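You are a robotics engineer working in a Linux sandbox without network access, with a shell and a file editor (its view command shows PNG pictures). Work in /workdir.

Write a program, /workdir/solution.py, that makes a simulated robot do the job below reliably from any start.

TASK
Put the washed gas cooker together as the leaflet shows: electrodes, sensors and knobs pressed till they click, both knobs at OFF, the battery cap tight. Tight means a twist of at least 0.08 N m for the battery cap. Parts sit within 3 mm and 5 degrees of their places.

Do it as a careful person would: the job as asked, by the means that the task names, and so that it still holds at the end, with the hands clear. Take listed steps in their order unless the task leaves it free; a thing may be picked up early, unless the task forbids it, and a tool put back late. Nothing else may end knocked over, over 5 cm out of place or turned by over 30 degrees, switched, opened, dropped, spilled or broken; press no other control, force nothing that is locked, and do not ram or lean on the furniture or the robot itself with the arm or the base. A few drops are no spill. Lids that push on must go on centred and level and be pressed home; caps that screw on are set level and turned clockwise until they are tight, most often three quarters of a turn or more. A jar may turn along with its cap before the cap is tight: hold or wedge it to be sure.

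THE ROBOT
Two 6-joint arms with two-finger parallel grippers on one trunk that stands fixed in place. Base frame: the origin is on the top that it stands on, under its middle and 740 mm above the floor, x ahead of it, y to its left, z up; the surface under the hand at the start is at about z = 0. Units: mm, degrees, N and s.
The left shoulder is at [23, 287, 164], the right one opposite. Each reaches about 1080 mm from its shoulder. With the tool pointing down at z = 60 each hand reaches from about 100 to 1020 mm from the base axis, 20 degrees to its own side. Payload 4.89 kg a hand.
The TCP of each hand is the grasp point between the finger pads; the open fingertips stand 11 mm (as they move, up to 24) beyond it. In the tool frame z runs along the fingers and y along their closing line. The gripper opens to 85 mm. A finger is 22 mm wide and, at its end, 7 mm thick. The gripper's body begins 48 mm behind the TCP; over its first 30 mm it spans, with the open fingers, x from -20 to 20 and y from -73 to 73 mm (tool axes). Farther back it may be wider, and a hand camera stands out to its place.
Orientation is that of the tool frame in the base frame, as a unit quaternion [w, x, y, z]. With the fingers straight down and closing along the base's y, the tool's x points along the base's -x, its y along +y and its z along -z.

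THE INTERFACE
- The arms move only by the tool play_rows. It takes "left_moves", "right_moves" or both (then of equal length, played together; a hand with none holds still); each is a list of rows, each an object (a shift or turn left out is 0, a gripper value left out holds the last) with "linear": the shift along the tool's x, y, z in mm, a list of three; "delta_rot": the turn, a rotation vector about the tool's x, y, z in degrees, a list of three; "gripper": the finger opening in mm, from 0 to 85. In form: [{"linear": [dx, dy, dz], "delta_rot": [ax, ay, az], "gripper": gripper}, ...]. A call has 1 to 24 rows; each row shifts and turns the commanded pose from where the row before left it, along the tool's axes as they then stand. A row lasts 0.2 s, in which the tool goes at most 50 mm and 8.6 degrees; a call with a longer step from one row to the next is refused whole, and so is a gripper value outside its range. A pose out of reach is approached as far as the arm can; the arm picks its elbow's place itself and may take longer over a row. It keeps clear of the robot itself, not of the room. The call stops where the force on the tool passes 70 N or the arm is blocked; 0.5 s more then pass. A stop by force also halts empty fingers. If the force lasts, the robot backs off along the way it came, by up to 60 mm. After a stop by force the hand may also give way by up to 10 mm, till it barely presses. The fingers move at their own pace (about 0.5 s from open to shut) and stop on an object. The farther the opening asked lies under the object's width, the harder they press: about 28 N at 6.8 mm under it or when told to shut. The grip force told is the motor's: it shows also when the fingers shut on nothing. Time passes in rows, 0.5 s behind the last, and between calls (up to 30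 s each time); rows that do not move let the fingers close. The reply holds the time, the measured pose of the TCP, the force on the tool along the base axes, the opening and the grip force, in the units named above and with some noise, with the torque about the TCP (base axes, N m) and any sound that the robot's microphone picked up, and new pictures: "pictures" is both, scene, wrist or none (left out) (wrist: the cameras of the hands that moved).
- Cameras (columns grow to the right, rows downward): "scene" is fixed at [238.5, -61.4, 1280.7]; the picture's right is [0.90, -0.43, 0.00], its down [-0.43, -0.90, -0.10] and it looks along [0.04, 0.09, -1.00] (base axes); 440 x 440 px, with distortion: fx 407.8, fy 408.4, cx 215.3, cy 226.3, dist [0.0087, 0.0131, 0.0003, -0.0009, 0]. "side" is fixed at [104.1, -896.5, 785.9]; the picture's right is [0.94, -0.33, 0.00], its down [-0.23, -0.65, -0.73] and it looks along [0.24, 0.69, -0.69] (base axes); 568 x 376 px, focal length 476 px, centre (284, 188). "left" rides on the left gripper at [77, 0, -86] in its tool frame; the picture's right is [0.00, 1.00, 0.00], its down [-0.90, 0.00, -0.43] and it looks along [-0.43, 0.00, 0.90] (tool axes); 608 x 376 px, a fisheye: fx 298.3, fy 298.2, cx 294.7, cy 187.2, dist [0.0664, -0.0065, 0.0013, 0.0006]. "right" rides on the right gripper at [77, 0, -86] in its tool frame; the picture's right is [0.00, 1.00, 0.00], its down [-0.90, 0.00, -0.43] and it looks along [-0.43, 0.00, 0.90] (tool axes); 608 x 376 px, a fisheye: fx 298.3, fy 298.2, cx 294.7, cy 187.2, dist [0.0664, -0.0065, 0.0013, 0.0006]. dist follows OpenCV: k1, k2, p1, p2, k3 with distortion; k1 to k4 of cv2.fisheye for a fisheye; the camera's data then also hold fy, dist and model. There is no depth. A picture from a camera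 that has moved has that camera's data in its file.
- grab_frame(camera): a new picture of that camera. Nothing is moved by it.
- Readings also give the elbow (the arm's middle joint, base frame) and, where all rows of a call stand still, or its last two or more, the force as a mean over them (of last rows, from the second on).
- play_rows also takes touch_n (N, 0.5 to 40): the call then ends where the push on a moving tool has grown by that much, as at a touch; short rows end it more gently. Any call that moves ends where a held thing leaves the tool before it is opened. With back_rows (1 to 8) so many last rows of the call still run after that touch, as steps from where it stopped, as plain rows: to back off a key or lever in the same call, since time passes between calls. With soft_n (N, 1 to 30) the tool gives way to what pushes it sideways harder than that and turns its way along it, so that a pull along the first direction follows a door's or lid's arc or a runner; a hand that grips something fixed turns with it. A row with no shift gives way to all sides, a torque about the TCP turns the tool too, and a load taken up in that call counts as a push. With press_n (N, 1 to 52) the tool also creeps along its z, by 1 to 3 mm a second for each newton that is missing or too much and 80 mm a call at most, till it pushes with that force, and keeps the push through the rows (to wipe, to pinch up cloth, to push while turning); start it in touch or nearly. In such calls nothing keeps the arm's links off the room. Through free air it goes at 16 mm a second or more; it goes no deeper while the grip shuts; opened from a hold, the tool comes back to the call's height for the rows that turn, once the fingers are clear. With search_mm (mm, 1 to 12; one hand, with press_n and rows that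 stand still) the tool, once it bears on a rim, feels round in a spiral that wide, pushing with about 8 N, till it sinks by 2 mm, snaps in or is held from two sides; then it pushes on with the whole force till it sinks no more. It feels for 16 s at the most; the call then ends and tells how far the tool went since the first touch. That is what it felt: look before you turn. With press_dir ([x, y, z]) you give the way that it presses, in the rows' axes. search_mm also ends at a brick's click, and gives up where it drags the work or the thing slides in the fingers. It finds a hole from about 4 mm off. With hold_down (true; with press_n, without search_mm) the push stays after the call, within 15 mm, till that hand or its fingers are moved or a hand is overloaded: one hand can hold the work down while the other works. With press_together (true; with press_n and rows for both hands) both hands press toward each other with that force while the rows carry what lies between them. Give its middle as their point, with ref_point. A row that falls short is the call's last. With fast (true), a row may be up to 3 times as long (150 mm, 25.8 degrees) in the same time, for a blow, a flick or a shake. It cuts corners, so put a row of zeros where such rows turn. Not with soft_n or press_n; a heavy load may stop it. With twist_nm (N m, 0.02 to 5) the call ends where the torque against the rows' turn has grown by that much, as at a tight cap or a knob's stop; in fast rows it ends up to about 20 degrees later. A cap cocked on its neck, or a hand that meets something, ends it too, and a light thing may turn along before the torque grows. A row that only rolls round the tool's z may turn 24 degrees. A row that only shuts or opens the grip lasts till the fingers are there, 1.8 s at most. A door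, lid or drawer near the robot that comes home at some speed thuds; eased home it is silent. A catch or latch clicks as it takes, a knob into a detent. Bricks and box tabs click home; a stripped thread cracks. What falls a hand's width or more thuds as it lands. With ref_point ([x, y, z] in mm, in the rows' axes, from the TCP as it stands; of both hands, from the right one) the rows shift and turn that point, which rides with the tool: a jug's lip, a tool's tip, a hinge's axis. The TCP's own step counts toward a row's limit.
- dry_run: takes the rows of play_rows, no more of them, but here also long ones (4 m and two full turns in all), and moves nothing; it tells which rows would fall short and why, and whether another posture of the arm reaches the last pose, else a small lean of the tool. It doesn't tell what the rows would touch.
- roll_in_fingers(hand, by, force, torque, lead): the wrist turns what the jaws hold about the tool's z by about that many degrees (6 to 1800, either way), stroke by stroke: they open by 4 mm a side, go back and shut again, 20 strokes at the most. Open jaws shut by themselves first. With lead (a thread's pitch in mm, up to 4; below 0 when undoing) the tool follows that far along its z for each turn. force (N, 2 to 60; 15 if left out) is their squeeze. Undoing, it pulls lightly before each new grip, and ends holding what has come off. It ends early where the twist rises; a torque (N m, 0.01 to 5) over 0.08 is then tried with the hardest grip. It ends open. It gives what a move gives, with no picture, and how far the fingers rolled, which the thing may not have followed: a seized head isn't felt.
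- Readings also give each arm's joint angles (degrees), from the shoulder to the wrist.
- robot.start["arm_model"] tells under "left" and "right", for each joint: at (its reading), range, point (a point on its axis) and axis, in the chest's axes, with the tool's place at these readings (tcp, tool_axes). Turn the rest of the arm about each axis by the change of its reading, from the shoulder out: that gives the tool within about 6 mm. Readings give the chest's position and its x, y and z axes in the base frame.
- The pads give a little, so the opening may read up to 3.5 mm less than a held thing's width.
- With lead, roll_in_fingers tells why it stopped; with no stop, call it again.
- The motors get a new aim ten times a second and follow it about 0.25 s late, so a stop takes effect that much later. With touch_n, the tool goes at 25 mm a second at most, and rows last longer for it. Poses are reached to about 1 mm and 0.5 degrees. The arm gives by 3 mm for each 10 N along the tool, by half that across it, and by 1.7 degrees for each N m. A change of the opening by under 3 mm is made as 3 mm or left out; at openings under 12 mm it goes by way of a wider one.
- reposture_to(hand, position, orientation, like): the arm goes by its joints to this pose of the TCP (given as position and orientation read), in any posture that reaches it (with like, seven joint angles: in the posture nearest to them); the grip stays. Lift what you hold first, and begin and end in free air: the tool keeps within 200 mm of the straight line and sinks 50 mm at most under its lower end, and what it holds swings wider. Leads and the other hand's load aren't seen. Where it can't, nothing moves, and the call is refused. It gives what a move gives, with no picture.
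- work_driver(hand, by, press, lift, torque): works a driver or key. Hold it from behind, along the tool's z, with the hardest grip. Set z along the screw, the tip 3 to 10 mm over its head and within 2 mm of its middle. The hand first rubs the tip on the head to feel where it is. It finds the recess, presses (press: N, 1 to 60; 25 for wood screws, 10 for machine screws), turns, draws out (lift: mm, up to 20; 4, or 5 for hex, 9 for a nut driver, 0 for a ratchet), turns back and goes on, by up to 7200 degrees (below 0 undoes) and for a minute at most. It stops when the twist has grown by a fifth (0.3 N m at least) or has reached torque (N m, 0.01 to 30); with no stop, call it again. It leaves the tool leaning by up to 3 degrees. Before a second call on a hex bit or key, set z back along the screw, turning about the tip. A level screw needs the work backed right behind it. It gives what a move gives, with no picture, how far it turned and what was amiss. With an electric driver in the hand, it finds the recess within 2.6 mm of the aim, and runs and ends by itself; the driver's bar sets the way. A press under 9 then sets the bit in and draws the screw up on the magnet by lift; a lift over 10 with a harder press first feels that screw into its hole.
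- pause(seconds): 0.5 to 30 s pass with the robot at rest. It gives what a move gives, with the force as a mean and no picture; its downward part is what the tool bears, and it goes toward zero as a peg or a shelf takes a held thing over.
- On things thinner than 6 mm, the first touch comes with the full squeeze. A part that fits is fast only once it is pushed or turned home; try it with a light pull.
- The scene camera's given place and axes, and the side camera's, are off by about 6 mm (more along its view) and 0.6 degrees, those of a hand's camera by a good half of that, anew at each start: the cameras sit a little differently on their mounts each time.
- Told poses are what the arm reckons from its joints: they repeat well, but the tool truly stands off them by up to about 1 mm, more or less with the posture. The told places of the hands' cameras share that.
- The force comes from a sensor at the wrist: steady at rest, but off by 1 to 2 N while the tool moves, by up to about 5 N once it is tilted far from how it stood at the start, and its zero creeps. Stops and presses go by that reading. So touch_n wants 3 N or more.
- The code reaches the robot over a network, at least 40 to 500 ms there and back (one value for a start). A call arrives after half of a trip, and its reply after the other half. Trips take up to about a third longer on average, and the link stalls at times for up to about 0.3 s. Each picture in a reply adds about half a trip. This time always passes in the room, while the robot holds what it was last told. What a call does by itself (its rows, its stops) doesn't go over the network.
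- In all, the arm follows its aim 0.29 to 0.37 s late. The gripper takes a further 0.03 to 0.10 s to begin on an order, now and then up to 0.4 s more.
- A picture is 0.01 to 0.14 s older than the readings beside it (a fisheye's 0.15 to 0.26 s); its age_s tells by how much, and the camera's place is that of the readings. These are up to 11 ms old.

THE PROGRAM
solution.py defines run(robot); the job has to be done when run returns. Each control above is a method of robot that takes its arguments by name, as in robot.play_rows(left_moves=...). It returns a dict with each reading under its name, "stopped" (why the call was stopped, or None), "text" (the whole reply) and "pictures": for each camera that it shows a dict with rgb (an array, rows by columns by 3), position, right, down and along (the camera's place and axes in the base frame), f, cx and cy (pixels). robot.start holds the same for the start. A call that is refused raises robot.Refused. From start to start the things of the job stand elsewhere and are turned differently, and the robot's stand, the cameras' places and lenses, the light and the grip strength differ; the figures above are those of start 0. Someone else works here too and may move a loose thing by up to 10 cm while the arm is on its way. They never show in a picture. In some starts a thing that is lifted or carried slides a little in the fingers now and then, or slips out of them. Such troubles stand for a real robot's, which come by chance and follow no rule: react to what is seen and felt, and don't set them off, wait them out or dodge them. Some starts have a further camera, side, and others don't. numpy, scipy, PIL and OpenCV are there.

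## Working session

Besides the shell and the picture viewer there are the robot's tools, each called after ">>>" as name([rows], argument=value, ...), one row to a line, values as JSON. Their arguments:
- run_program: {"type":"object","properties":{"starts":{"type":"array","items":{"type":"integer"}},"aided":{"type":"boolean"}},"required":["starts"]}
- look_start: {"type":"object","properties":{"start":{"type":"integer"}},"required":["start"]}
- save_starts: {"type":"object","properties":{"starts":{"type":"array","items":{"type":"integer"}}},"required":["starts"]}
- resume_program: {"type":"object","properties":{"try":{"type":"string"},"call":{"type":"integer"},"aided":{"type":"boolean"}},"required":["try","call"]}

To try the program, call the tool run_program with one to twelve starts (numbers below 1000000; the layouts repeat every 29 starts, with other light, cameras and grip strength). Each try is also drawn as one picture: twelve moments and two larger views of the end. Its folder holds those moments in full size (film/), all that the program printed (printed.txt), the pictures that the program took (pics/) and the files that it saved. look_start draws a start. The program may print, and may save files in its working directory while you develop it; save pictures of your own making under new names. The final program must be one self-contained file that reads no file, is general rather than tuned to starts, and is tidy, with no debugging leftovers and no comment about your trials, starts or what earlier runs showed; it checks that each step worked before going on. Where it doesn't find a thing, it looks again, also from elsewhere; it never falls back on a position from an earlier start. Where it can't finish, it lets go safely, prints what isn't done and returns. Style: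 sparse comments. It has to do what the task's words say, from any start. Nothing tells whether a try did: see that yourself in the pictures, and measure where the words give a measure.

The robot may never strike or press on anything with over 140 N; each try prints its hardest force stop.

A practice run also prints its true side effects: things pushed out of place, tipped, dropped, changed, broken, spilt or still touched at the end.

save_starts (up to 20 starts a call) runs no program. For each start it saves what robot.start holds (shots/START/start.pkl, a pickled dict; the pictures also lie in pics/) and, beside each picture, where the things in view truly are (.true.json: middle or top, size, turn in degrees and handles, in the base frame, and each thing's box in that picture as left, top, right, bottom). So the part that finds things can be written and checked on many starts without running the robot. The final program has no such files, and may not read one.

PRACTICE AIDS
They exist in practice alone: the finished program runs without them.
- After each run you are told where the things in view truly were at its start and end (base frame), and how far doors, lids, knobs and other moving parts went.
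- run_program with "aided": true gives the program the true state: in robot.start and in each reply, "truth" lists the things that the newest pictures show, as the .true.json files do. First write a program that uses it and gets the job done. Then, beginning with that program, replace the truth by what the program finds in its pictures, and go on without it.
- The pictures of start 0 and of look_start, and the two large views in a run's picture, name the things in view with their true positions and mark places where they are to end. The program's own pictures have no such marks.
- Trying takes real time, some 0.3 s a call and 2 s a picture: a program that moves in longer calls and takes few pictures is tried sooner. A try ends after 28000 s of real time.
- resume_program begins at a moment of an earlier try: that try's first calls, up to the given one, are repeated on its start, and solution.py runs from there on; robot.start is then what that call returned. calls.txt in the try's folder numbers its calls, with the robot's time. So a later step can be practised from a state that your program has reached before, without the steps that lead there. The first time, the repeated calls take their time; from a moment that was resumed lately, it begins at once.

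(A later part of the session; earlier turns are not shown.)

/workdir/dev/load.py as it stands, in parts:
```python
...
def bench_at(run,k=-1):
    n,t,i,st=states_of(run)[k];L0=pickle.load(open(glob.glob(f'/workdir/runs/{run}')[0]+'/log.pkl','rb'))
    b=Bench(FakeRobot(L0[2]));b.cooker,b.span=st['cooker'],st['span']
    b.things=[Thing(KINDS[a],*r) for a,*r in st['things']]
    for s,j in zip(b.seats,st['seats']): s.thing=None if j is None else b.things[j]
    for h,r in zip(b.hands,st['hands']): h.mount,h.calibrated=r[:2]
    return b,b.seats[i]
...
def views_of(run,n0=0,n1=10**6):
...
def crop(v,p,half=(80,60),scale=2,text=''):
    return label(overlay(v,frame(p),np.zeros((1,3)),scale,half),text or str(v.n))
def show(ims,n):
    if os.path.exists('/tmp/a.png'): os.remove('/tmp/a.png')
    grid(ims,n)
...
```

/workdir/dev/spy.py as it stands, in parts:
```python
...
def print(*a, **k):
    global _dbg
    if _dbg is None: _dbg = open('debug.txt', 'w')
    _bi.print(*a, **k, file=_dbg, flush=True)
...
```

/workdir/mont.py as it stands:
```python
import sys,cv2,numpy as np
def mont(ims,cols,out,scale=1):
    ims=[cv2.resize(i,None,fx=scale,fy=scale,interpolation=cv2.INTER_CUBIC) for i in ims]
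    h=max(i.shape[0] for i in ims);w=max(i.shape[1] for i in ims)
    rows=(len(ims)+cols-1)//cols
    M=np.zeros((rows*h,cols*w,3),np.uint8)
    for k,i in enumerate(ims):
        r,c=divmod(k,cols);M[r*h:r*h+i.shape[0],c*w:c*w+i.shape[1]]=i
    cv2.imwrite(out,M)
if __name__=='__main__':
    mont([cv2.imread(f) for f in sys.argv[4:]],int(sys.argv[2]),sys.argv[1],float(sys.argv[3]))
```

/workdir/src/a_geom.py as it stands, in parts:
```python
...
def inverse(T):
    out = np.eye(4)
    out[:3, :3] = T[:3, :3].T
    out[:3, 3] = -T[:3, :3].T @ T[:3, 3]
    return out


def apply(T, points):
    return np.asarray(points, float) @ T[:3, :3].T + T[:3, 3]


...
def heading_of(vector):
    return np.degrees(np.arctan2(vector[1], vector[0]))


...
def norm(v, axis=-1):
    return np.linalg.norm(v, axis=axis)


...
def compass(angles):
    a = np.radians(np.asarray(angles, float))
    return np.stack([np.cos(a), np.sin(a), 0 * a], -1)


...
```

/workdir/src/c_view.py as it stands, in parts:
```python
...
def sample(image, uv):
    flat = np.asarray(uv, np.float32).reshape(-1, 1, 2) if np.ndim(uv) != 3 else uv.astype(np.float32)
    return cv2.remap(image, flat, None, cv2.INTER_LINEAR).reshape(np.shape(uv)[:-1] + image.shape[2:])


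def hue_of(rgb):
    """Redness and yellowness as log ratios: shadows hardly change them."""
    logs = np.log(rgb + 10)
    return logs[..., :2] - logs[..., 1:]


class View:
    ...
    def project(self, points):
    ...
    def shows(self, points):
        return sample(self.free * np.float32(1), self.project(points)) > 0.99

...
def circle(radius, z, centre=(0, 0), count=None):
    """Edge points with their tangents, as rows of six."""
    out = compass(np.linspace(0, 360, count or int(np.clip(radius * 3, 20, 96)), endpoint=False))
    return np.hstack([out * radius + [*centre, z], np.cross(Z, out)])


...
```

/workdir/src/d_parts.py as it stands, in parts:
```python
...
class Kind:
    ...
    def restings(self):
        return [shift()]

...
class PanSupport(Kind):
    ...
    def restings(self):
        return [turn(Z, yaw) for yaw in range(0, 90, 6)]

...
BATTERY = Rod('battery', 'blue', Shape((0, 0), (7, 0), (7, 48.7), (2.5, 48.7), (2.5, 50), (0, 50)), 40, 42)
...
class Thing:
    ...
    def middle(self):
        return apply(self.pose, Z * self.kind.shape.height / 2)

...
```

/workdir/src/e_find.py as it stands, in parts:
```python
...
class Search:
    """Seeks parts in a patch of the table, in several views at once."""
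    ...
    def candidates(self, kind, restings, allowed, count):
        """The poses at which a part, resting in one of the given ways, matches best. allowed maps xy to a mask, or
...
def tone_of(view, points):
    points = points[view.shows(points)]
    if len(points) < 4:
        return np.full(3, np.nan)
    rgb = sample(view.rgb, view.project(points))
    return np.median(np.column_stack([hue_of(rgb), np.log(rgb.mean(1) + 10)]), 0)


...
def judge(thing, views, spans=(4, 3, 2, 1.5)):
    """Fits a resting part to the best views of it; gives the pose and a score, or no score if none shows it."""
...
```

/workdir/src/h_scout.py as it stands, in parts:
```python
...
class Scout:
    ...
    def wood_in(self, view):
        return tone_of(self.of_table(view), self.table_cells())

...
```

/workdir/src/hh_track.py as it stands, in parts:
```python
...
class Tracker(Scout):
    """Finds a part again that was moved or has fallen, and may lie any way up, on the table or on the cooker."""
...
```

```bash
cd /workdir && sed -n 140,220p dev/load.py; cat > /tmp/t.py <<'E'
import sys; sys.path.insert(0,'/workdir/dev')
from load import *
run='021_start19';ims=[]
for n0,n1,p in((368,377,(264,-122,7)),(404,406,(151,37,7)),(406,409,(151,37,7)),(418,423,(150,17,7)),(570,582,(224,-181,7))):
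    p=np.array(p,float)
    V=[v for v in views_of(run,n0,n1) if v.shows(p[None])[0]]
    V=sorted(V,key=lambda v:norm(v.eye-p))[:3]
    ims+=[crop(v,p,(70,55),2,f'{v.n}') for v in V]
show(ims,4)
E
python3 /tmp/t.py
```

```text
            T=upright(*m,a)@shift(-k.shape.height/2)@LYING if isinstance(k,Rod) and m[2]<15 else upright(*m[:2],round(m[2]-k.shape.height/2)*(isinstance(k,Rod)),a)
            b.add(Thing(k,T))
    return b
def why(b,hand,T,w,thing,landing=True):
    q=hand.arm.joints(T)
    if q is None: return 'no ik'
    room=b.room(hand,thing,True);tb=hand_balls(w);near,far,hb=hand.arm.balls(q,tb)
    c=[room.clearance(hb[:,i:i+1],landing)[0] if tb[i,3]>0 or i%4==0 else 99 for i in range(len(tb))];i=int(np.argmin(c))
    links=np.concatenate([near,far],1);links[:,2:,3]+=8;links[:,:4,2]+=90
    own=np.concatenate([near[:,:8],hand.arm.column[None]],1)
    return f'q={q.round()} hand {c[i]:.1f} ball {tb[i].round()} at {hb[0,i,:3].round(1)} links {room.clearance(links)[0]:.0f} own {ball_gap(hb,own)[0]-22:.0f} {ball_gap(far[:,5:],own)[0]-20:.0f} {ball_gap(hb[:,1:4],far[:,:9])[0]-12:.0f}'
def best_why(b,thing,holds,poses,n=3):
    for hand in b.hands:
        room=b.room(hand,thing,True);rows=[]
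        for h in holds:
            for P in poses:
                q=hand.arm.joints(P@h.pose)
                if q is not None: rows.append((arm_clearance(hand.arm,q[None],np.vstack([hand_balls(h.width),hand_balls(h.opening)[4:]]),room,True)[0],h,P))
        for c,h,P in sorted(rows,key=lambda r:-r[0])[:n]: print('  ',hand.side,round(c,1),'cost',round(h.cost,1),why(b,hand,P@h.pose,h.opening,thing))
def states_of(run):
    f=open(glob.glob(f'/workdir/runs/{run}')[0]+'/states.pkl','rb');out=[]
    while True:
        try: out.append(pickle.load(f))
        except Exception: return out
def recalibrate(run,L=None):
    # mounts for logs, with the present camera model
    d=glob.glob(f'/workdir/runs/{run}')[0]
    if os.path.exists(d+'/mounts.pkl'): return pk(d+'/mounts.pkl')
    V=[v for v in logviews(L or readlog(run)) if v.n>0];C=states_of(run)[0][3]['cooker'];M={}
    for s in('left','right'):
        vs=[v for v in V if v.side==s][:3]
        def prepare(x):
            for v in vs: v.remount(x[4:])
        x,met,seen=fit(vs,cooker_edges,lambda x:C@upright(*x[:4]),np.zeros(10),(5,5,.4,2,3,3,4,.4,.4,.4),(10,8,6,4,3,2,2,1.5),prepare)
        M[s]=x[4:];print(s,x.round(2),round(met,2))
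    pickle.dump(M,open(d+'/mounts.pkl','wb'));return M
def hold_from_log(kind,line,lying):
    cost=float(line.split(']')[1].split()[0]);rv=np.array(re.findall(r'\[([^\]]*)\]',line)[1].split(),float)
    z=frame(rotvec=rv)[:3,:3]
    hs=kind.holds(Thing(kind,LYING if lying else shift()))
    hs=[h for h in hs if abs(h.cost-cost)<.06]
    return hs[0] if lying else min(hs,key=lambda h:norm(h.pose[2,:3]-z[2]))
def inhand_views(run):
    L=readlog(run);V={v.n:v for v in logviews(L,recalibrate(run,L))};tx=textof(run).split('\n');out=[]
    for l in tx:
        if l.startswith('=='): n0=int(l.split('#')[1].split()[0]);kind=KINDS[' '.join(l.split('#')[0].split()[2:-1])];first=True
        if l.startswith('  plan'): pl=l
        if l.startswith('  in hand') and first:
            first=False;m=np.array(re.findall(r'\[([^\]]*)\]',pl)[0].split(),float)
            h=hold_from_log(kind,pl,isinstance(kind,Rod) and m[2]<12)
            v=V[sorted(k for k in V if k>n0 and abs(V[k].width-h.width)<2.5)[0]];out.append((kind,h,v))
    return out
def bench_at(run,k=-1):
    n,t,i,st=states_of(run)[k];L0=pickle.load(open(glob.glob(f'/workdir/runs/{run}')[0]+'/log.pkl','rb'))
    b=Bench(FakeRobot(L0[2]));b.cooker,b.span=st['cooker'],st['span']
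    b.things=[Thing(KINDS[a],*r) for a,*r in st['things']]
    for s,j in zip(b.seats,st['seats']): s.thing=None if j is None else b.things[j]
    for h,r in zip(b.hands,st['hands']): h.mount,h.calibrated=r[:2]
    return b,b.seats[i]
def hunts_of(run):
    f=open(glob.glob(f'/workdir/runs/{run}')[0]+'/hunts.pkl','rb');out=[]
    while True:
        try: out.append(pickle.load(f))
        except Exception: return out
def bench_of(run,st):
    L0=pickle.load(open(glob.glob(f'/workdir/runs/{run}')[0]+'/log.pkl','rb'))
    b=Bench(FakeRobot(L0[2]));b.cooker,b.span=st['cooker'],st['span']
    b.things=[Thing(KINDS[a],*r) for a,*r in st['things']]
    for s,j in zip(b.seats,st['seats']): s.thing=None if j is None else b.things[j]
    for h,r in zip(b.hands,st['hands']): h.mount,h.calibrated=r[:2]
    return b
def views_of(run,n0=0,n1=10**6):
    st=states_of(run)[0][3];M={s:h[0] for s,h in zip(('left','right'),st['hands'])}
    f=open(glob.glob(f'/workdir/runs/{run}')[0]+'/log.pkl','rb');L=[]
    while len(L)<=n1:
        try: e=pickle.load(f)
        except Exception: break
        if 0<len(L)<n0: e[2]['pictures']={}
        L.append(e)
    return [v for v in logviews(L,M) if v.n>=max(n0,1)]
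def crop(v,p,half=(80,60),scale=2,text=''):
```

View /tmp/a.png

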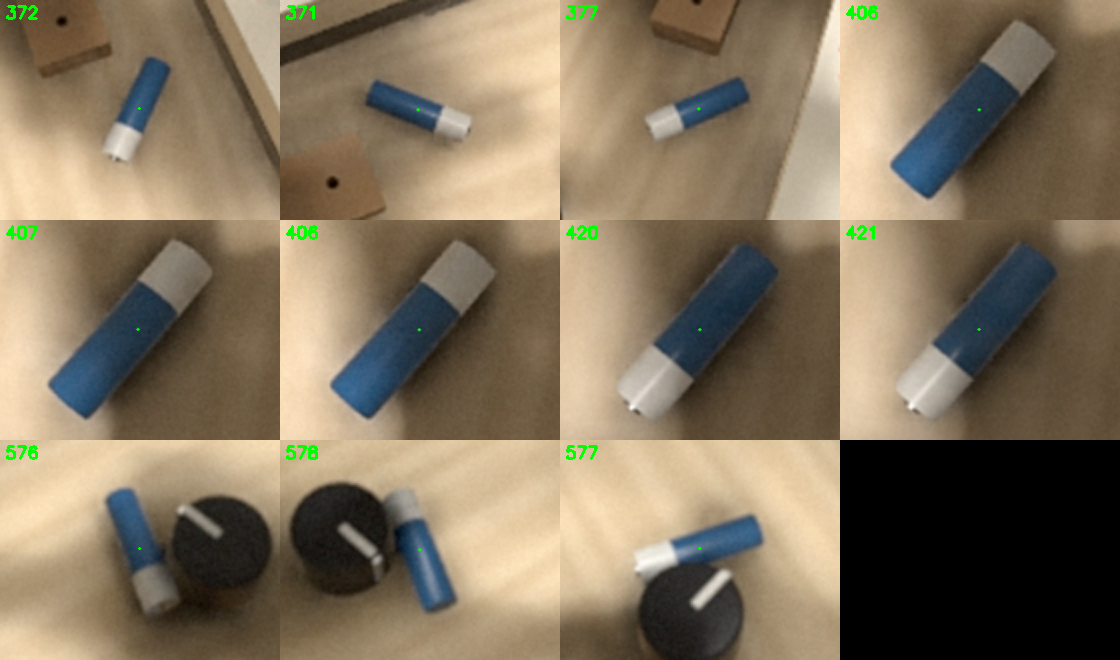

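```bash
cd /workdir && cat > /tmp/t.py <<'E'
import sys; sys.path.insert(0,'/workdir/dev')
from load import *
np.set_printoptions(suppress=True,precision=2,linewidth=200)
def report(v,T,b):
    wood=Tracker(b).wood_in(v)
    eye=apply(inverse(T),v.eye)
    if eye[2]>5*norm(eye[:2]): return
    spots=compass(heading_of(eye)+np.array([-25,0,25]))*7
    m=apply(T,Z*25)
    g=tone_of(v,circle(22,0,m[:2],32)[:,:3])
    blue=tone_of(v,apply(T,np.vstack([spots+Z*z for z in (20,23,26,29)])));white=tone_of(v,apply(T,np.vstack([spots+Z*z for z in (40,43,46)])))
    prof=[hue_of(sample(v.rgb,v.project(apply(T,spots+Z*z)))).mean(0)[1] for z in np.arange(28,44,1.)]
    prof=np.array(prof);mid=(prof[:2].mean()+prof[-3:].mean())/2
    print(v.n,'blue',blue-wood,blue-g,'white',white-wood,white-g,'edge',round(np.interp(mid,np.maximum.accumulate(prof),np.arange(28,44,1.)),1))
run='021_start19'
b,_=bench_at(run,0)
for n0,n1,p in((368,377,(264,-122,7)),(406,408,(151,37,7)),(418,423,(150,17,7))):
    V=[v for v in views_of(run,n0,n1) if v.shows(np.array([p],float))[0]]
    for v in V: v.wood=Tracker(b).wood_in(v)
    Ts=Search(V,np.array(p[:2])-60,np.array(p[:2])+60).candidates(BATTERY,BATTERY.restings()[:24],lambda xy:norm(xy-p[:2])<12,1)
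    T,_=judge(Thing(BATTERY,Ts[0]),V)
    lum=lambda T:tone_of(V[0],apply(T,np.array([[7,0,42],[7,0,44],[7,1,42],[7,1,44.]])))[2]
    T=max([T,T@BATTERY.reversal],key=lum)
    for v in V[:6]: report(v,T,b)
for r in range(17,29):
    run=f'021_start{r}';b,_=bench_at(run,0);t=[t for t in b.things if t.kind is BATTERY][0]
    V=[v for v in views_of(run,1,40) if v.shows(t.middle[None])[0] and norm(v.eye-t.middle)<330 and norm((v.eye-t.middle)[:2])>120]
    print(run,t.middle)
    for v in V[:2]: report(v,t.pose,b)
E
python3 /tmp/t.py 2>&1 | cut -c1-170; sed -n 1,206p src/c_view.py
```

```text
369 blue [-0.64 -0.58 -0.58] [-0.63 -0.56 -0.43] white [-0.13 -0.22  0.31] [-0.13 -0.2   0.46] edge 33.4
370 blue [-0.5  -0.53 -0.35] [-0.49 -0.49 -0.3 ] white [-0.13 -0.21  0.38] [-0.12 -0.18  0.43] edge 33.1
371 blue [-0.59 -0.57 -0.82] [-0.58 -0.55 -0.47] white [-0.11 -0.18  0.08] [-0.11 -0.16  0.42] edge 33.5
372 blue [-0.71 -0.61 -0.95] [-0.72 -0.62 -0.41] white [-0.12 -0.2   0.05] [-0.13 -0.21  0.59] edge 34.2
374 blue [-0.53 -0.54 -0.91] [-0.53 -0.54 -0.44] white [-0.11 -0.19 -0.  ] [-0.11 -0.18  0.47] edge 33.5
375 blue [-0.43 -0.49 -0.83] [-0.43 -0.47 -0.31] white [-0.09 -0.17 -0.15] [-0.09 -0.15  0.37] edge 33.7
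406 blue [-0.51 -0.51 -1.27] [-0.52 -0.52 -0.54] white [-0.07 -0.14 -0.51] [-0.09 -0.15  0.22] edge 34.4
407 blue [-0.55 -0.51 -1.27] [-0.57 -0.55 -0.5 ] white [-0.08 -0.12 -0.48] [-0.09 -0.16  0.29] edge 34.5
420 blue [-0.57 -0.53 -1.26] [-0.58 -0.56 -0.42] white [-0.12 -0.19  0.14] [-0.13 -0.22  0.99] edge 34.2
421 blue [-0.54 -0.51 -1.21] [-0.55 -0.53 -0.37] white [-0.12 -0.19  0.17] [-0.13 -0.21  1.01] edge 34.2
021_start17 [285.21 229.29  25.  ]
2 blue [-0.05 -0.12 -0.77] [ 0.03  0.02 -0.62] white [-0.03 -0.09 -0.97] [ 0.05  0.05 -0.82] edge 31.0
4 blue [-0.04 -0.12 -0.49] [-0.01 -0.01 -0.13] white [ 0.07  0.03 -1.19] [ 0.1   0.14 -0.83] edge 31.0
021_start18 [177.8  166.96  25.  ]
021_start19 [ 258.85 -128.5    25.  ]
2 blue [-0.08 -0.1  -0.89] [-0.06 -0.06 -0.97] white [-0.04 -0.06 -0.4 ] [-0.02 -0.02 -0.48] edge 34.8
021_start20 [271.5 232.5  29. ]
8 blue [-0.03 -0.15 -1.26] [-0.11 -0.19 -1.09] white [-0.03 -0.09 -0.2 ] [-0.1  -0.13 -0.03] edge 32.6
25 blue [ 0.02 -0.03 -1.27] [-0.05 -0.05 -1.23] white [-0.01 -0.04 -0.43] [-0.07 -0.06 -0.39] edge 34.6
021_start21 [202.6   10.42  25.  ]
021_start22 [148.26 -69.33  25.  ]
32 blue [-0.08 -0.2  -1.04] [-0.09 -0.21 -0.83] white [-0.05 -0.1  -0.27] [-0.06 -0.11 -0.06] edge 34.1
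021_start23 [132.46   8.04  25.  ]
021_start24 [159.41 -20.61  25.  ]
35 blue [-0.32 -0.32 -1.11] [-0.32 -0.32 -1.05] white [nan nan nan] [nan nan nan] edge 33.1
021_start25 [285.72 -23.56  25.  ]
4 blue [-0.1  -0.15 -0.03] [ 0.    0.01 -0.3 ] white [-0.02 -0.03 -0.91] [ 0.08  0.12 -1.19] edge 30.2
34 blue [-0.16 -0.23 -1.32] [-0.24 -0.29 -1.19] white [-0.01 -0.06 -0.4 ] [-0.09 -0.13 -0.27] edge 34.8
021_start26 [166.64  38.01  25.  ]
021_start27 [273.22 279.13  25.  ]
4 blue [ 0.02 -0.06 -1.24] [-0.01 -0.01 -1.  ] white [ 0.01 -0.08 -0.7 ] [-0.02 -0.03 -0.46] edge 28.5
25 blue [ 0.   -0.04 -0.97] [ 0.04  0.07 -1.04] white [ 0.01 -0.01 -0.5 ] [ 0.04  0.1  -0.56] edge 33.5
021_start28 [ 140.56 -133.7    25.  ]
31 blue [-0.1  -0.15 -0.93] [-0.1  -0.13 -1.  ] white [-0.02 -0.05 -0.24] [-0.02 -0.03 -0.31] edge 33.4
33 blue [-0.2  -0.22 -0.93] [-0.19 -0.21 -0.99] white [-0.   -0.02 -0.21] [ 0.01 -0.02 -0.27] edge 34.6


# ---------------------------------------------------------------- pictures

def sample(image, uv):
    flat = np.asarray(uv, np.float32).reshape(-1, 1, 2) if np.ndim(uv) != 3 else uv.astype(np.float32)
    return cv2.remap(image, flat, None, cv2.INTER_LINEAR).reshape(np.shape(uv)[:-1] + image.shape[2:])


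def hue_of(rgb):
    """Redness and yellowness as log ratios: shadows hardly change them."""
    logs = np.log(rgb + 10)
    return logs[..., :2] - logs[..., 1:]


class View:
    """A picture with its camera. The mount is a small correction of the camera's told pose."""
    wood = None

    def __init__(self, picture, tool=None):
        self.rgb = picture['rgb'].astype(np.float32)
        self.told = np.eye(4)
        self.told[:3] = np.column_stack([picture[k] for k in ('right', 'down', 'along', 'position')])
        self.focal = np.array([picture['f'], picture.get('fy', picture['f'])])
        self.centre = np.array([picture['cx'], picture['cy']])
        self.fisheye = picture.get('model') == 'fisheye'
        self.dist = np.array(picture.get('dist', np.zeros(5)), float)
        self.tool = tool
        self.free = np.zeros(self.rgb.shape[:2], np.uint8)
        self.free[4:-4, 4:-4] = 1
        self.remount(np.zeros(6))

    def remount(self, mount):
        self.pose = self.told @ frame(mount[:3], mount[3:])
        self.eye = self.pose[:3, 3]

    def project(self, points):
        x, y, z = np.moveaxis((points - self.eye) @ self.pose[:3, :3], -1, 0)
        k, r = self.dist, np.hypot(x, y) + 1e-9
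        angle = np.minimum(np.arctan2(r, z), 1.4 if self.fisheye else 1.1)
        if self.fisheye:
            s = angle * np.polyval([*k[::-1], 1], angle ** 2) / r
            a, b = x * s, y * s
        else:
            a, b, r2 = x * np.tan(angle) / r, y * np.tan(angle) / r, np.tan(angle) ** 2
            s = np.polyval([k[4], k[1], k[0], 1], r2)
            a, b = (a * s + 2 * k[2] * a * b + k[3] * (r2 + 2 * a * a),
                    b * s + 2 * k[3] * a * b + k[2] * (r2 + 2 * b * b))
        return np.stack([a, b], -1) * self.focal + self.centre

    def shows(self, points):
        return sample(self.free * np.float32(1), self.project(points)) > 0.99

    def hide_balls(self, balls):
        for ball, uv in zip(balls, self.project(balls[:, :3])):
            v = ball[:3] - self.eye
            if v @ self.pose[:3, 2] > 0 and norm(v) > 1.3 * ball[3]:
                a = np.cross(v, self.pose[:3, 1] + 1e-3)
                rim = compass(np.arange(0, 360, 30))[:, :2] @ [a / norm(a), np.cross(v, a) / norm(v) / norm(a)]
                self.hide(ball[:3] + rim * ball[3] * 1.08)

    def hide(self, points):
        cv2.fillConvexPoly(self.free, cv2.convexHull(self.project(points).round().astype(np.int32)), 0)

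    def without(self, *pieces):
        view = copy.copy(self)
        view.free = self.free.copy()
        for points in pieces:
            view.hide(points)
        return view

    def hide_fingers(self, width):
        tip, half = fingertip(width), width / 2
        for s in (-1, 1):
            pad = [(x, y, z) for x in (-12, 12) for y in (half - 1, half + 8.5) for z in (tip + 1, tip - 38)]
            back = [(x, y, z) for x in (-8, 8) for y in (half + 6, half + 16) for z in (tip - 5, tip - 38)]
            links = [(x, y, z) for x in (-21, 21) for y, z in (
                (half - 1, tip - 37), (half + 36, tip - 37), (78, -62), (60, -90), (2, -90), (2, -55))]
            for corners in (pad, back, links):
                self.hide(apply(self.tool, np.array(corners) * [1, s, 1]))


# ---------------------------------------------------------------- fitting shapes to the edges in pictures

def circle(radius, z, centre=(0, 0), count=None):
    """Edge points with their tangents, as rows of six."""
    out = compass(np.linspace(0, 360, count or int(np.clip(radius * 3, 20, 96)), endpoint=False))
    return np.hstack([out * radius + [*centre, z], np.cross(Z, out)])


def segment(a, b, pitch=3.0):
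    a, b = np.array(a, float), np.array(b, float)
    n = int(max(2, norm(b - a) / pitch))
    return np.hstack([a + np.outer((np.arange(n) + 0.5) / n, b - a), np.tile((b - a) / norm(b - a), (n, 1))])


def moved(T, edges):
    return np.hstack([apply(T, edges[:, :3]), edges[:, 3:] @ T[:3, :3].T])


class Shape:
    """A solid of revolution about z, given by its profile of (radius, z), counter-clockwise."""

    def __init__(self, *profile):
        self.profile = p = np.array(profile, float)
        self.radius, self.height = p.max(0)
        self.bore = p[:, 0].min()
        grid = np.stack(np.meshgrid(np.arange(0, self.radius + 1, 0.25), np.arange(-1, self.height + 1, 0.25)), -1)
        outline = np.vstack([p, p[::-1] * [-1, 1]] if self.bore == 0 else [p]).astype(np.float32)
        self.solid = np.array([[cv2.pointPolygonTest(outline, tuple(q), True) > 0.15 for q in row] for row in grid])
        before, after = p - np.roll(p, 1, 0), np.roll(p, -1, 0) - p
        convex = (before[:, 0] * after[:, 1] > before[:, 1] * after[:, 0]) & (p[:, 0] > 0)
        self.circles = np.vstack([circle(r, z) for r, z in p[convex]])
        self.corners = np.vstack([circle(r, z, count=4 * int(r / 6 + 2))[:, :3] for r, z in p[convex]])
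        self.surface = np.vstack([circle(*spot[:2], count=8 + int(spot[0]))[:, :3] for a, b in zip(p, p + after)
                                  for spot in np.linspace(a, b, int(norm(b - a) / 6 + 1), endpoint=False)])
        self.walls = [(r, z, dr / dz, dz) for (r, z), (dr, dz) in zip(p, after) if dz > 4 and abs(dr) < dz / 8 and r]

    def posts(self, foot):
        steps = [(r, z) for r, z in self.profile if np.all(self.profile >= [r, z], 1).sum() == 1]
        return [(*foot[:2], self.bore * (self.bore > 30), r, foot[2] + z) for r, z in steps]

    def covers(self, points):
        column = np.minimum(np.hypot(points[..., 0], points[..., 1]) * 4 + 0.5, self.solid.shape[1] - 1)
        row = np.clip(points[..., 2] * 4 + 4.5, 0, self.solid.shape[0] - 1)
        return self.solid[row.astype(int), column.astype(int)]

    def in_sight(self, points, eye):
        rays = (eye - points) / norm(eye - points)[:, None]
        steps = np.arange(1, min(2 * self.radius + self.height, self.height / (abs(rays[:, 2]).min() + 0.01)), 1.2)
        return ~self.covers(points[:, None] + steps[:, None] * rays[:, None]).any(1)

    def edges(self, eye):
        """The rims and flanks that an eye sees."""
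        edges, away = [self.circles], np.hypot(*eye[:2])
        for r, z, taper, height in self.walls:
            if away > r + 0.15 * abs(eye[2]):
                half = np.degrees(np.arccos(np.clip((r + taper * (eye[2] - z)) / away, -1, 1)))
                for out in compass(heading_of(eye) + np.array([half, -half])):
                    edges.append(segment(*(out * (r + taper * h) + Z * (z + h) for h in (0.7, height - 0.7)), 1.2))
        edges = np.vstack(edges)
        return edges[self.in_sight(edges[:, :3], eye)]


def seek_edges(view, points, tangents, span):
    """Looks across each expected edge; gives pixel, normal, offset of the edge found, and a weight."""
    uv = view.project(points)
    along = view.project(points + 0.5 * tangents) - uv
    along /= norm(along)[:, None] + 1e-9
    normal = along[:, ::-1] * [1, -1]
    steps = np.arange(-span - 1.5, span + 1.6, 0.5)
    lines = uv[:, None] + steps[:, None] * normal[:, None]
    profile = sum(sample(view.rgb, lines + t * along[:, None]) for t in (-1, 0, 1)) / 3
    change = profile[:, 4:] - profile[:, :-4]
    level = profile.mean((1, 2))[:, None] + 40
    slope = np.sqrt((change ** 2).mean(-1) + 3 * change.var(-1)) / level
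    steps = steps[2:-2]
    peak = (slope[:, 1:-1] >= slope[:, 2:]) & (slope[:, 1:-1] >= slope[:, :-2])
    merit = peak * slope[:, 1:-1] ** 0.7 * np.exp(-0.8 * (steps[1:-1] / span) ** 2)
    i, rows = merit.argmax(1) + 1, np.arange(len(uv))
    a, b, c = slope[rows, i - 1], slope[rows, i], slope[rows, i + 1]
    offset = steps[i] + 0.25 * np.clip((c - a) / (2 * b - a - c + 1e-6), -1, 1)
    seen = sample(view.free * np.float32(1), uv) > 0.99
    seen &= sample(view.free * np.float32(1), uv + offset[:, None] * normal) > 0.99
    return uv, normal, offset, seen * (merit.max(1) > 0) * b ** 2 / (b ** 2 + 0.06 ** 2), seen


def fit(views, edges, pose_of, start, loose, spans=(5, 3, 2, 1.5, 1.5), prepare=None):
    """Fits parameters so that edges(eye), placed at pose_of(x), meet the edges in the pictures.

    Gives the parameters, the share of the visible edges that were met, and the share that was visible."""
    start, loose = np.array(start, float), np.array(loose, float)
    x = start.copy()

    def pixels(x, shapes):
        if prepare:
            prepare(x)
        return np.vstack([v.project(apply(pose_of(x), s[:, :3])) for v, s in zip(views, shapes)])

    for span in spans:
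        T = pose_of(x)
        shapes = [edges(apply(inverse(T), v.eye)) for v in views]
        found = [seek_edges(v, apply(T, s[:, :3]), s[:, 3:] @ T[:3, :3].T, span) for v, s in zip(views, shapes)]
        uv, normal, offset, weight, seen = (np.concatenate(f) for f in zip(*found))
        J = np.stack([((pixels(x + d, shapes) - uv) * normal).sum(1) / 0.05 for d in np.eye(len(x)) * 0.05], 1)
        step, prior = np.zeros(len(x)), (0.7 / loose) ** 2
        for scale in (1, 0.5, 0.3, 0.3):
            w = weight / (1 + ((offset - J @ step) / (scale * span)) ** 2) ** 2
            step = np.linalg.solve(J.T * w @ J + np.diag(prior), J.T * w @ offset + prior * (start - x))
        x = x + step
        pixels(x, shapes)
    met = weight * (np.abs(offset - J @ step) < 1)
    return x, met.sum() / max(seen.sum(), 1), seen.mean()


def agreement(view, edges, T):
    """The share of the visible edges that a picture bears out, and the share that is visible."""
    rows = moved(T, edges(apply(inverse(T), view.eye)))
    _, _, offset, weight, seen = seek_edges(view, rows[:, :3], rows[:, 3:], 1.5)
    return weight[np.abs(offset) < 1].sum() / max(seen.sum(), 1), seen.mean()


def refine(views, edges, T, loose, spans=(5, 3, 2, 1.5, 1.5)):
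    """Fits a pose; loose tells how far it may be off along and about its own axes."""
    x, met, seen = fit(views, edges, lambda x: T @ frame(x[:3], x[3:]), np.zeros(6), np.maximum(loose, 1e-3), spans)
    return T @ frame(x[:3], x[3:]), met, seen
```

```bash
cd /workdir && for r in runs/021_start*; do echo $r; awk '/^== 1[78] /{f=1} /^== 19/{f=0} f' $r/debug.txt | grep -E "^==|plan|line|look|seated|pressed|in hand" | cut -c1-130 | grep -E "plan|seated|line|pressed" | awk '{printf "%s |", $0} /seated/{print ""}' | sed 's/  */ /g' | cut -c1-260; done; ls runs/021_start25
```

```text
runs/021_start17
 plan direct left [228. 18. 12.] tilt 0 0.0 38 55 [178. 23. -0.] 8.5 [355. 303. 71.] 0 | line 0.99 | plan direct left [229. 18. 12.] tilt 0 0.0 38 55 [-154. -93. -0.] 7.8 [355. 303. 71.] 0 | line 0.99 | pressed [-0.6 -0.7 -0.6] [-10.8 -4. 23.3] 38.0 True | sea
 plan direct left [ 69. 264. 12.] tilt 0 20.0 38 55 [ -93. -121. -27.] 29.5 [353. 97. 71.] 0 | line 0.99 | plan direct left [ 67. 265. 12.] tilt 0 20.0 38 55 [-135. -84. -39.] 28.9 [353. 97. 71.] 0 | line 0.99 | pressed [0.9 0.1 0. ] [-1.6 6.3 23. ] 38.0 True 
runs/021_start18
 plan direct left [251. -9. 12.] tilt 0 0.0 38 55 [174. 47. -0.] 8.5 [368. 321. 71.] 0 | line 0.99 | plan direct left [252. -8. 12.] tilt 0 0.0 38 55 [ -90. -156. 0.] 7.3 [368. 321. 71.] 0 | line 0.99 | pressed [-0.1 0.3 -0.3] [-6.9 -1.3 22.6] 39.2 True | seat
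 plan direct left [131. 253. 12.] tilt 0 17.5 38 55 [ -80. -139. -16.] 28.0 [370. 115. 71.] 0 | line 0.99 | pressed [ 1.2 0.3 -0.5] [-3.4 5.6 23.6] 39.2 True | seated [-0.2 0.3 2.7] [ 0. -0. -0.7] 0.98 0.97 |
runs/021_start19
runs/021_start20
 plan direct left [238. 11. 12.] tilt 0 0.0 38 55 [178. 23. -0.] 8.5 [363. 307. 71.] 0 | line 0.99 | plan direct left [239. 12. 12.] tilt 0 0.0 38 55 [ -65. -168. 0.] 6.8 [363. 307. 71.] 0 | line 0.99 | pressed [-1. 0.3 0.1] [-12.8 0.4 24.3] 39.3 True | seated
 plan direct left [234. 414. 12.] tilt 0 17.5 38 55 [ -0. -158. -0.] 28.1 [363. 101. 71.] 0 | line 0.99 | plan direct left [235. 414. 12.] tilt 0 20.0 38 55 [ -55. -139. -16.] 32.1 [363. 101. 71.] 0 | line 0.99 | pressed [ 0.3 -0.5 -0.4] [-1.7 3.8 22.8] 38.1 T
runs/021_start21
 plan direct left [ 229. -185. 12.] tilt 0 0.0 38 55 [-180. 0. 0.] 9.8 [355. 203. 71.] 0 | line 0.98 | plan direct left [ 229. -185. 12.] tilt 0 0.0 38 55 [180. 1. 0.] 9.8 [355. 203. 71.] 0 | line 1.0 | pressed [-1.2 0.6 0.3] [-8.6 7. 23. ] 37.9 True | seated 
 plan direct left [202. 261. 12.] tilt 0 15.0 38 55 [-161. 67. 17.] 23.9 [354. -3. 71.] 0 | line 1.0 | plan direct left [202. 261. 12.] tilt 0 15.0 38 55 [ -96. -140. -10.] 23.4 [354. -3. 71.] 0 | line 0.99 | pressed [ 0.6 -0. -0.7] [-3.2 6.1 23.8] 39.1 True |
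runs/021_start22
 plan direct right [260. 59. 12.] tilt 0 0.0 38 55 [-180. 0. 0.] 9.1 [368. -13. 71.] 0 | line 0.99 | plan direct right [262. 59. 12.] tilt 0 0.0 38 55 [171. -55. -0.] 8.2 [368. -13. 71.] 0 | line 0.99 | pressed [ 0. -1.1 -0.9] [-4.6 -6.6 22. ] 39.5 True | seat
 plan direct right [ 120. -292. 12.] tilt 0 20.0 38 55 [ 93. -121. 27.] 30.1 [ 367. -219. 71.] 0 | line 0.99 | plan direct right [ 121. -293. 12.] tilt 0 20.0 38 55 [ 93. -121. 27.] 29.0 [ 367. -219. 71.] 0 | line 0.96 | pressed [ 0.8 0.1 -1.3] [-4.8 -3.4 22.7
runs/021_start23
 plan direct right [234. 179. 12.] tilt 0 0.0 38 55 [-180. 0. 0.] 9.9 [364. 120. 71.] 0 | line 0.99 | plan direct right [234. 178. 12.] tilt 0 0.0 38 55 [ 24. -178. -0.] 10.8 [364. 120. 71.] 0 | line 0.99 | pressed [ 0.9 -1.2 0.4] [-1.6 -7.7 23.4] 38.0 True | 
 plan direct right [ 69. -73. 12.] tilt 0 15.0 38 55 [-161. 67. 17.] 23.4 [356. -86. 71.] 0 | line 0.99 | plan direct right [ 70. -74. 12.] tilt 0 15.0 38 55 [-171. 44. 18.] 27.2 [356. -86. 71.] 0 | line 0.99 | pressed [-0.5 2.5 1.5] [-6.1 2.9 24.2] 38.8 True 
runs/021_start24
 plan direct left [145. 155. 12.] tilt 0 0.0 38 55 [178. 23. -0.] 12.5 [368. 132. 71.] 0 | line 0.99 | plan direct left [146. 156. 12.] tilt 0 0.0 38 55 [-66. 167. -0.] 7.6 [368. 132. 71.] 0 | line 0.99 | pressed [-0.7 0.5 -0.8] [-7.1 6.4 23.2] 39.7 True | sea
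 plan direct right [ 179. -277. 12.] tilt 0 17.5 38 55 [156. 65. -30.] 30.9 [359. -74. 71.] 0 | line 0.99 | plan direct right [ 181. -277. 12.] tilt 0 17.5 38 55 [143. 85. -28.] 26.1 [359. -74. 71.] 0 | line 0.99 | pressed [-0.6 -0.1 -1.1] [-5.9 -2.8 21.5] 38.
runs/021_start25
 plan direct left [210. 126. 12.] tilt 0 0.0 38 55 [-180. 0. 0.] 8.6 [356. 57. 71.] 0 | line 0.99 | plan direct left [211. 125. 12.] tilt 0 0.0 38 55 [-119. -135. 0.] 6.7 [356. 57. 71.] 0 | line 0.99 | pressed [-1.6 0.8 1.1] [-7.4 5.8 20.8] 38.9 True | seated 
 plan direct right [ 229. -291. 12.] tilt 0 15.0 38 55 [161. 67. -17.] 28.1 [ 358. -149. 71.] 0 | line 0.99 | plan direct right [ 229. -292. 12.] tilt 0 17.5 38 55 [ 115. -115. 22.] 26.0 [ 358. -149. 71.] 0 | line 0.98 | pressed [-0.4 0.7 -3.1] [-5.9 -1.9 23.6
runs/021_start26
 plan direct left [176. -42. 12.] tilt 0 0.0 38 55 [-180. 0. 0.] 8.5 [355. 227. 71.] 0 | line 0.99 | plan direct left [176. -43. 12.] tilt 0 0.0 38 55 [174. -48. 0.] 9.1 [355. 227. 71.] 0 | line 0.99 | pressed [ 0. 0. -0.9] [-7.9 3. 22.2] 38.0 True | seated [0
 plan direct left [250. 284. 12.] tilt 0 15.0 38 55 [ -0. -168. -0.] 23.6 [356. 21. 71.] 0 | line 0.99 | plan direct left [250. 283. 12.] tilt 0 15.0 38 55 [ -19. -167. -2.] 24.1 [356. 21. 71.] 0 | line 0.99 | pressed [ 1. -0.7 -1.5] [-2.4 7.3 20.8] 39.3 True 
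runs/021_start27
 plan direct left [204. -17. 12.] tilt 0 0.0 38 55 [178. 23. -0.] 8.5 [358. 317. 71.] 0 | line 0.99 | plan direct left [203. -17. 12.] tilt 0 0.0 38 55 [-114. -139. -0.] 7.2 [358. 317. 71.] 0 | line 0.99 | pressed [-0.3 -0. -0.4] [-7.6 -1. 22.4] 38.0 True | se
 plan direct left [258. 396. 12.] tilt 0 17.5 38 55 [ -0. -158. -0.] 26.2 [355. 111. 71.] 0 | line 1.0 | plan shift left [259. 395. 12.] tilt 0 5.5 38 55 [ 1. -158. 0.] 22.8 [150. 113. 0.] 0 | plan direct left [150. 113. 12.] tilt 0 0.0 38 55 [156. 90. -0.] 7.
runs/021_start28
 plan direct right [181. 44. 12.] tilt 0 0.0 38 55 [-174. 47. 0.] 9.0 [359. 25. 71.] 0 | line 0.99 | plan direct right [182. 43. 12.] tilt 0 0.0 38 55 [ -14. -179. -0.] 7.8 [359. 25. 71.] 0 | line 0.99 | pressed [-0.4 -1. -0.4] [-6.6 -8.3 24.1] 39.3 True | sea
 plan direct right [ 191. -289. 12.] tilt 0 17.5 38 55 [ 61. -147. 12.] 26.9 [ 353. -181. 71.] 0 | line 0.99 | plan direct right [ 192. -289. 12.] tilt 0 17.5 38 55 [ 35. -154. 7.] 25.7 [ 353. -181. 71.] 0 | line 0.99 | pressed [-0.5 -0.3 -0.5] [-6.5 -1.5 23.6
calls.txt
debug.txt
film
film.png
hunts.pkl
log.pkl
pics
printed.txt
solution.py
states.pkl
```

```bash
cd /workdir && python3 dev/story.py '021_start2[58]' | cut -c1-600; tail -40 runs/021_start25/printed.txt | cut -c1-200; cat dev/spy.py
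```

```text
##### 021_start25
0 senso #33: Dl pr-4.9 seen0.68 ok pushT
1 senso #52: Dr pr-3.1 seen0.68 ok pushT
2 elect #74: Dr STOP ok
4 ring #100: Dl <slip> | DROP ex(323,264,7 t0 0.7) Dl ok ex(478,58,69 t0 0.56)
7 head #148: Dl look0.09 srch | Dl DROP | ex(219,-27,10 t0 0.64) Dl ok
15 bezel #258: Dl ok ex(358,-149,66 t0 0.58)
16 batte #275: Dl look0.39 srch! ex(289,-22,25 t0 0.67) | Dl pr32. sp29. pr29.7 sp27.6 pr28.6 sp26.9 <it does not go home> | sd Dl look0.3 srch | Dl ok
##### 021_start28
0 senso #33: Sl look0.15 ex(236,-139,24 t152 0.25) COMB(236,-136,24 t21 0.3) COMB(239,-139,25 t0 0.25) COMB COMB(61,-16,11 t141 0.21) COMB(350,136,24 t121 0.28) COMB(346,-377,15 t76 0.16) COMB(299,-268,29 t70 0.27) ex(329,38,69 t130 0.24) COMB(330,33,71 t63 0.18) COMB(494,12,77 t102 0.21) ex(319,-169,72 t60 0.27) COMB(316,-170,67 t111 0.3) COMB(462,-181,84 t68 0.17) | Sl sd | Dr ok
1 senso #140: srch <it had to be sought> | Dl ok
5 ring #217: Dl srch <it is not in the hand> | Dl ok
seated 20 retries 8 drops 2 0 skipped []


import pickle as _pk, time as _time, builtins as _bi, os as _os, traceback as _tb
_dbg = None
def print(*a, **k):
    global _dbg
    if _dbg is None: _dbg = open('debug.txt', 'w')
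    _bi.print(*a, **k, file=_dbg, flush=True)
np.set_printoptions(suppress=True, linewidth=200)
DROP = 0
CAP = 2300
def _state(job):
    b = job.bench
    return dict(cooker=b.cooker, span=b.span, things=[(t.kind.name, t.pose, t.score, t.seated, t.doubted, t.fast, t.pushed) for t in b.things],
                seats=[b.things.index(s.thing) if s.thing else None for s in b.seats],
                hands=[(h.mount, h.calibrated, h.aim, h.first_pose, b.things.index(h.held) if h.held else None, h.in_hand) for h in b.hands])
class _TimeUp(Exception): pass
class Spy:
    def __init__(s,robot):
        global _dbg
        _dbg = None
        s._r=robot;s.start=robot.start;s.Refused=robot.Refused;s.n=0;s.f=open('log.pkl','wb');s.g=open('states.pkl','wb');s.h=open('hunts.pkl','wb');s.t=0
        _pk.dump(('start',{},robot.start,''),s.f);s.tag='';s.t0=_time.time();s.retries=0;s.drops=0;s.skipped=[];s.real=0;s.here=0
        s.rng=np.random.default_rng(int(abs(sum(robot.start['left_position']))*10+robot.start['pictures']['left']['rgb'].sum()))
    def attach(s,job):
        s.job=job;fill=job.fill;assemble=job.assemble
        def safe():
            try: assemble()
            except _TimeUp: _bi.print('TIME UP at',s.tag)
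            except Trouble: raise
            except Exception: _bi.print(_tb.format_exc()[-900:])
        job.assemble=safe
        if not DROP: return
        def lenient(seat):
            i=job.bench.seats.index(seat);s.here=0
            if any(j in s.skipped for j in {8:[6],9:[7],10:[6,8],11:[7,9],17:[14],18:[15],19:[16]}.get(i,[])): return s.skipped.append(i)
            try: fill(seat)
            except Trouble as e: print('SKIP',e);s.skipped.append(i);job.scout.fruitless=0
        job.fill=lenient
        def everywhere(kind): job.scout.fruitless=3
        job.scout.search_everywhere=everywhere
    def mark(s,job,seat,attempt):
        i=job.bench.seats.index(seat);s.tag=f'{i} {seat.kind.name}'
        if not any(t.kind is seat.kind and t.sits_at(job.bench.cooker@seat.pose) for t in job.bench.loose):
            print('==',s.tag,attempt,'#',s.n,s.t);s.retries+=attempt>0
            _pk.dump((s.n,s.t,i,_state(job)),s.g);s.g.flush()
        if s.t>CAP: raise _TimeUp
        if DROP and attempt>11: raise Trouble('too many')
    def note_hunt(s,tr,what,kind,spot,count):
        print('  hunt',what,kind.name,np.round(spot),count,'#',s.n,'cpu',round(_time.process_time()))
        _pk.dump((s.n,what,kind.name,spot,count,_state(s.job)),s.h);s.h.flush()
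    def finish(s,job):
        print('END',s.n,s.t,round(_time.time()-s.t0),round(_time.process_time()))
        _bi.print('seated',sum(bool(x.thing) for x in job.bench.seats),'retries',s.retries,'drops',s.real,s.drops,'skipped',s.skipped)
    def raw(s,name,kw):
        s.n+=1
        r=getattr(s._r,name)(**kw)
        _pk.dump((name,kw,r,s.tag),s.f);s.f.flush();s.t=r.get('time_s',s.t);s.last=r
        extra={k:v for k,v in r.items() if not k.startswith(('left_','right_','chest','text','pictures','time','stopped','truth','head pan','every row','stops so far')) and 'joints allow' not in k}
        if r['stopped'] or extra: print('   #%d'%s.n,name,{k:v for k,v in kw.items() if 'moves' not in k},str(r['stopped'])[:110],extra or '')
        return r
    def __getattr__(s,name):
        def call(**kw):
            h=next((h for h in s.job.bench.hands if h.held and h.side+'_moves' in kw),None)
            if DROP and h and s.here<2 and not h.lost and not {'touch_n','press_n'}&set(kw) and len(kw[h.side+'_moves'])>=7 and s.rng.uniform()<DROP/(1+2*s.here):
                rows=[dict(r) for r in kw[h.side+'_moves']];k=s.rng.integers(2,len(rows));rows[k]['gripper']=float(min(85,h.width+12));s.drops+=1;s.here+=1
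                print('  INJECT row',k,'of',len(rows))
                s.raw(name,{h.side+'_moves':rows[:k+2]})
                r=dict(s.raw(name,{h.side+'_moves':[{'gripper':0}]}));r['stopped']='the held thing left the tool'
                return r
            r=s.raw(name,kw);s.real+='left the tool' in str(r['stopped'])
            return r
        return call
```

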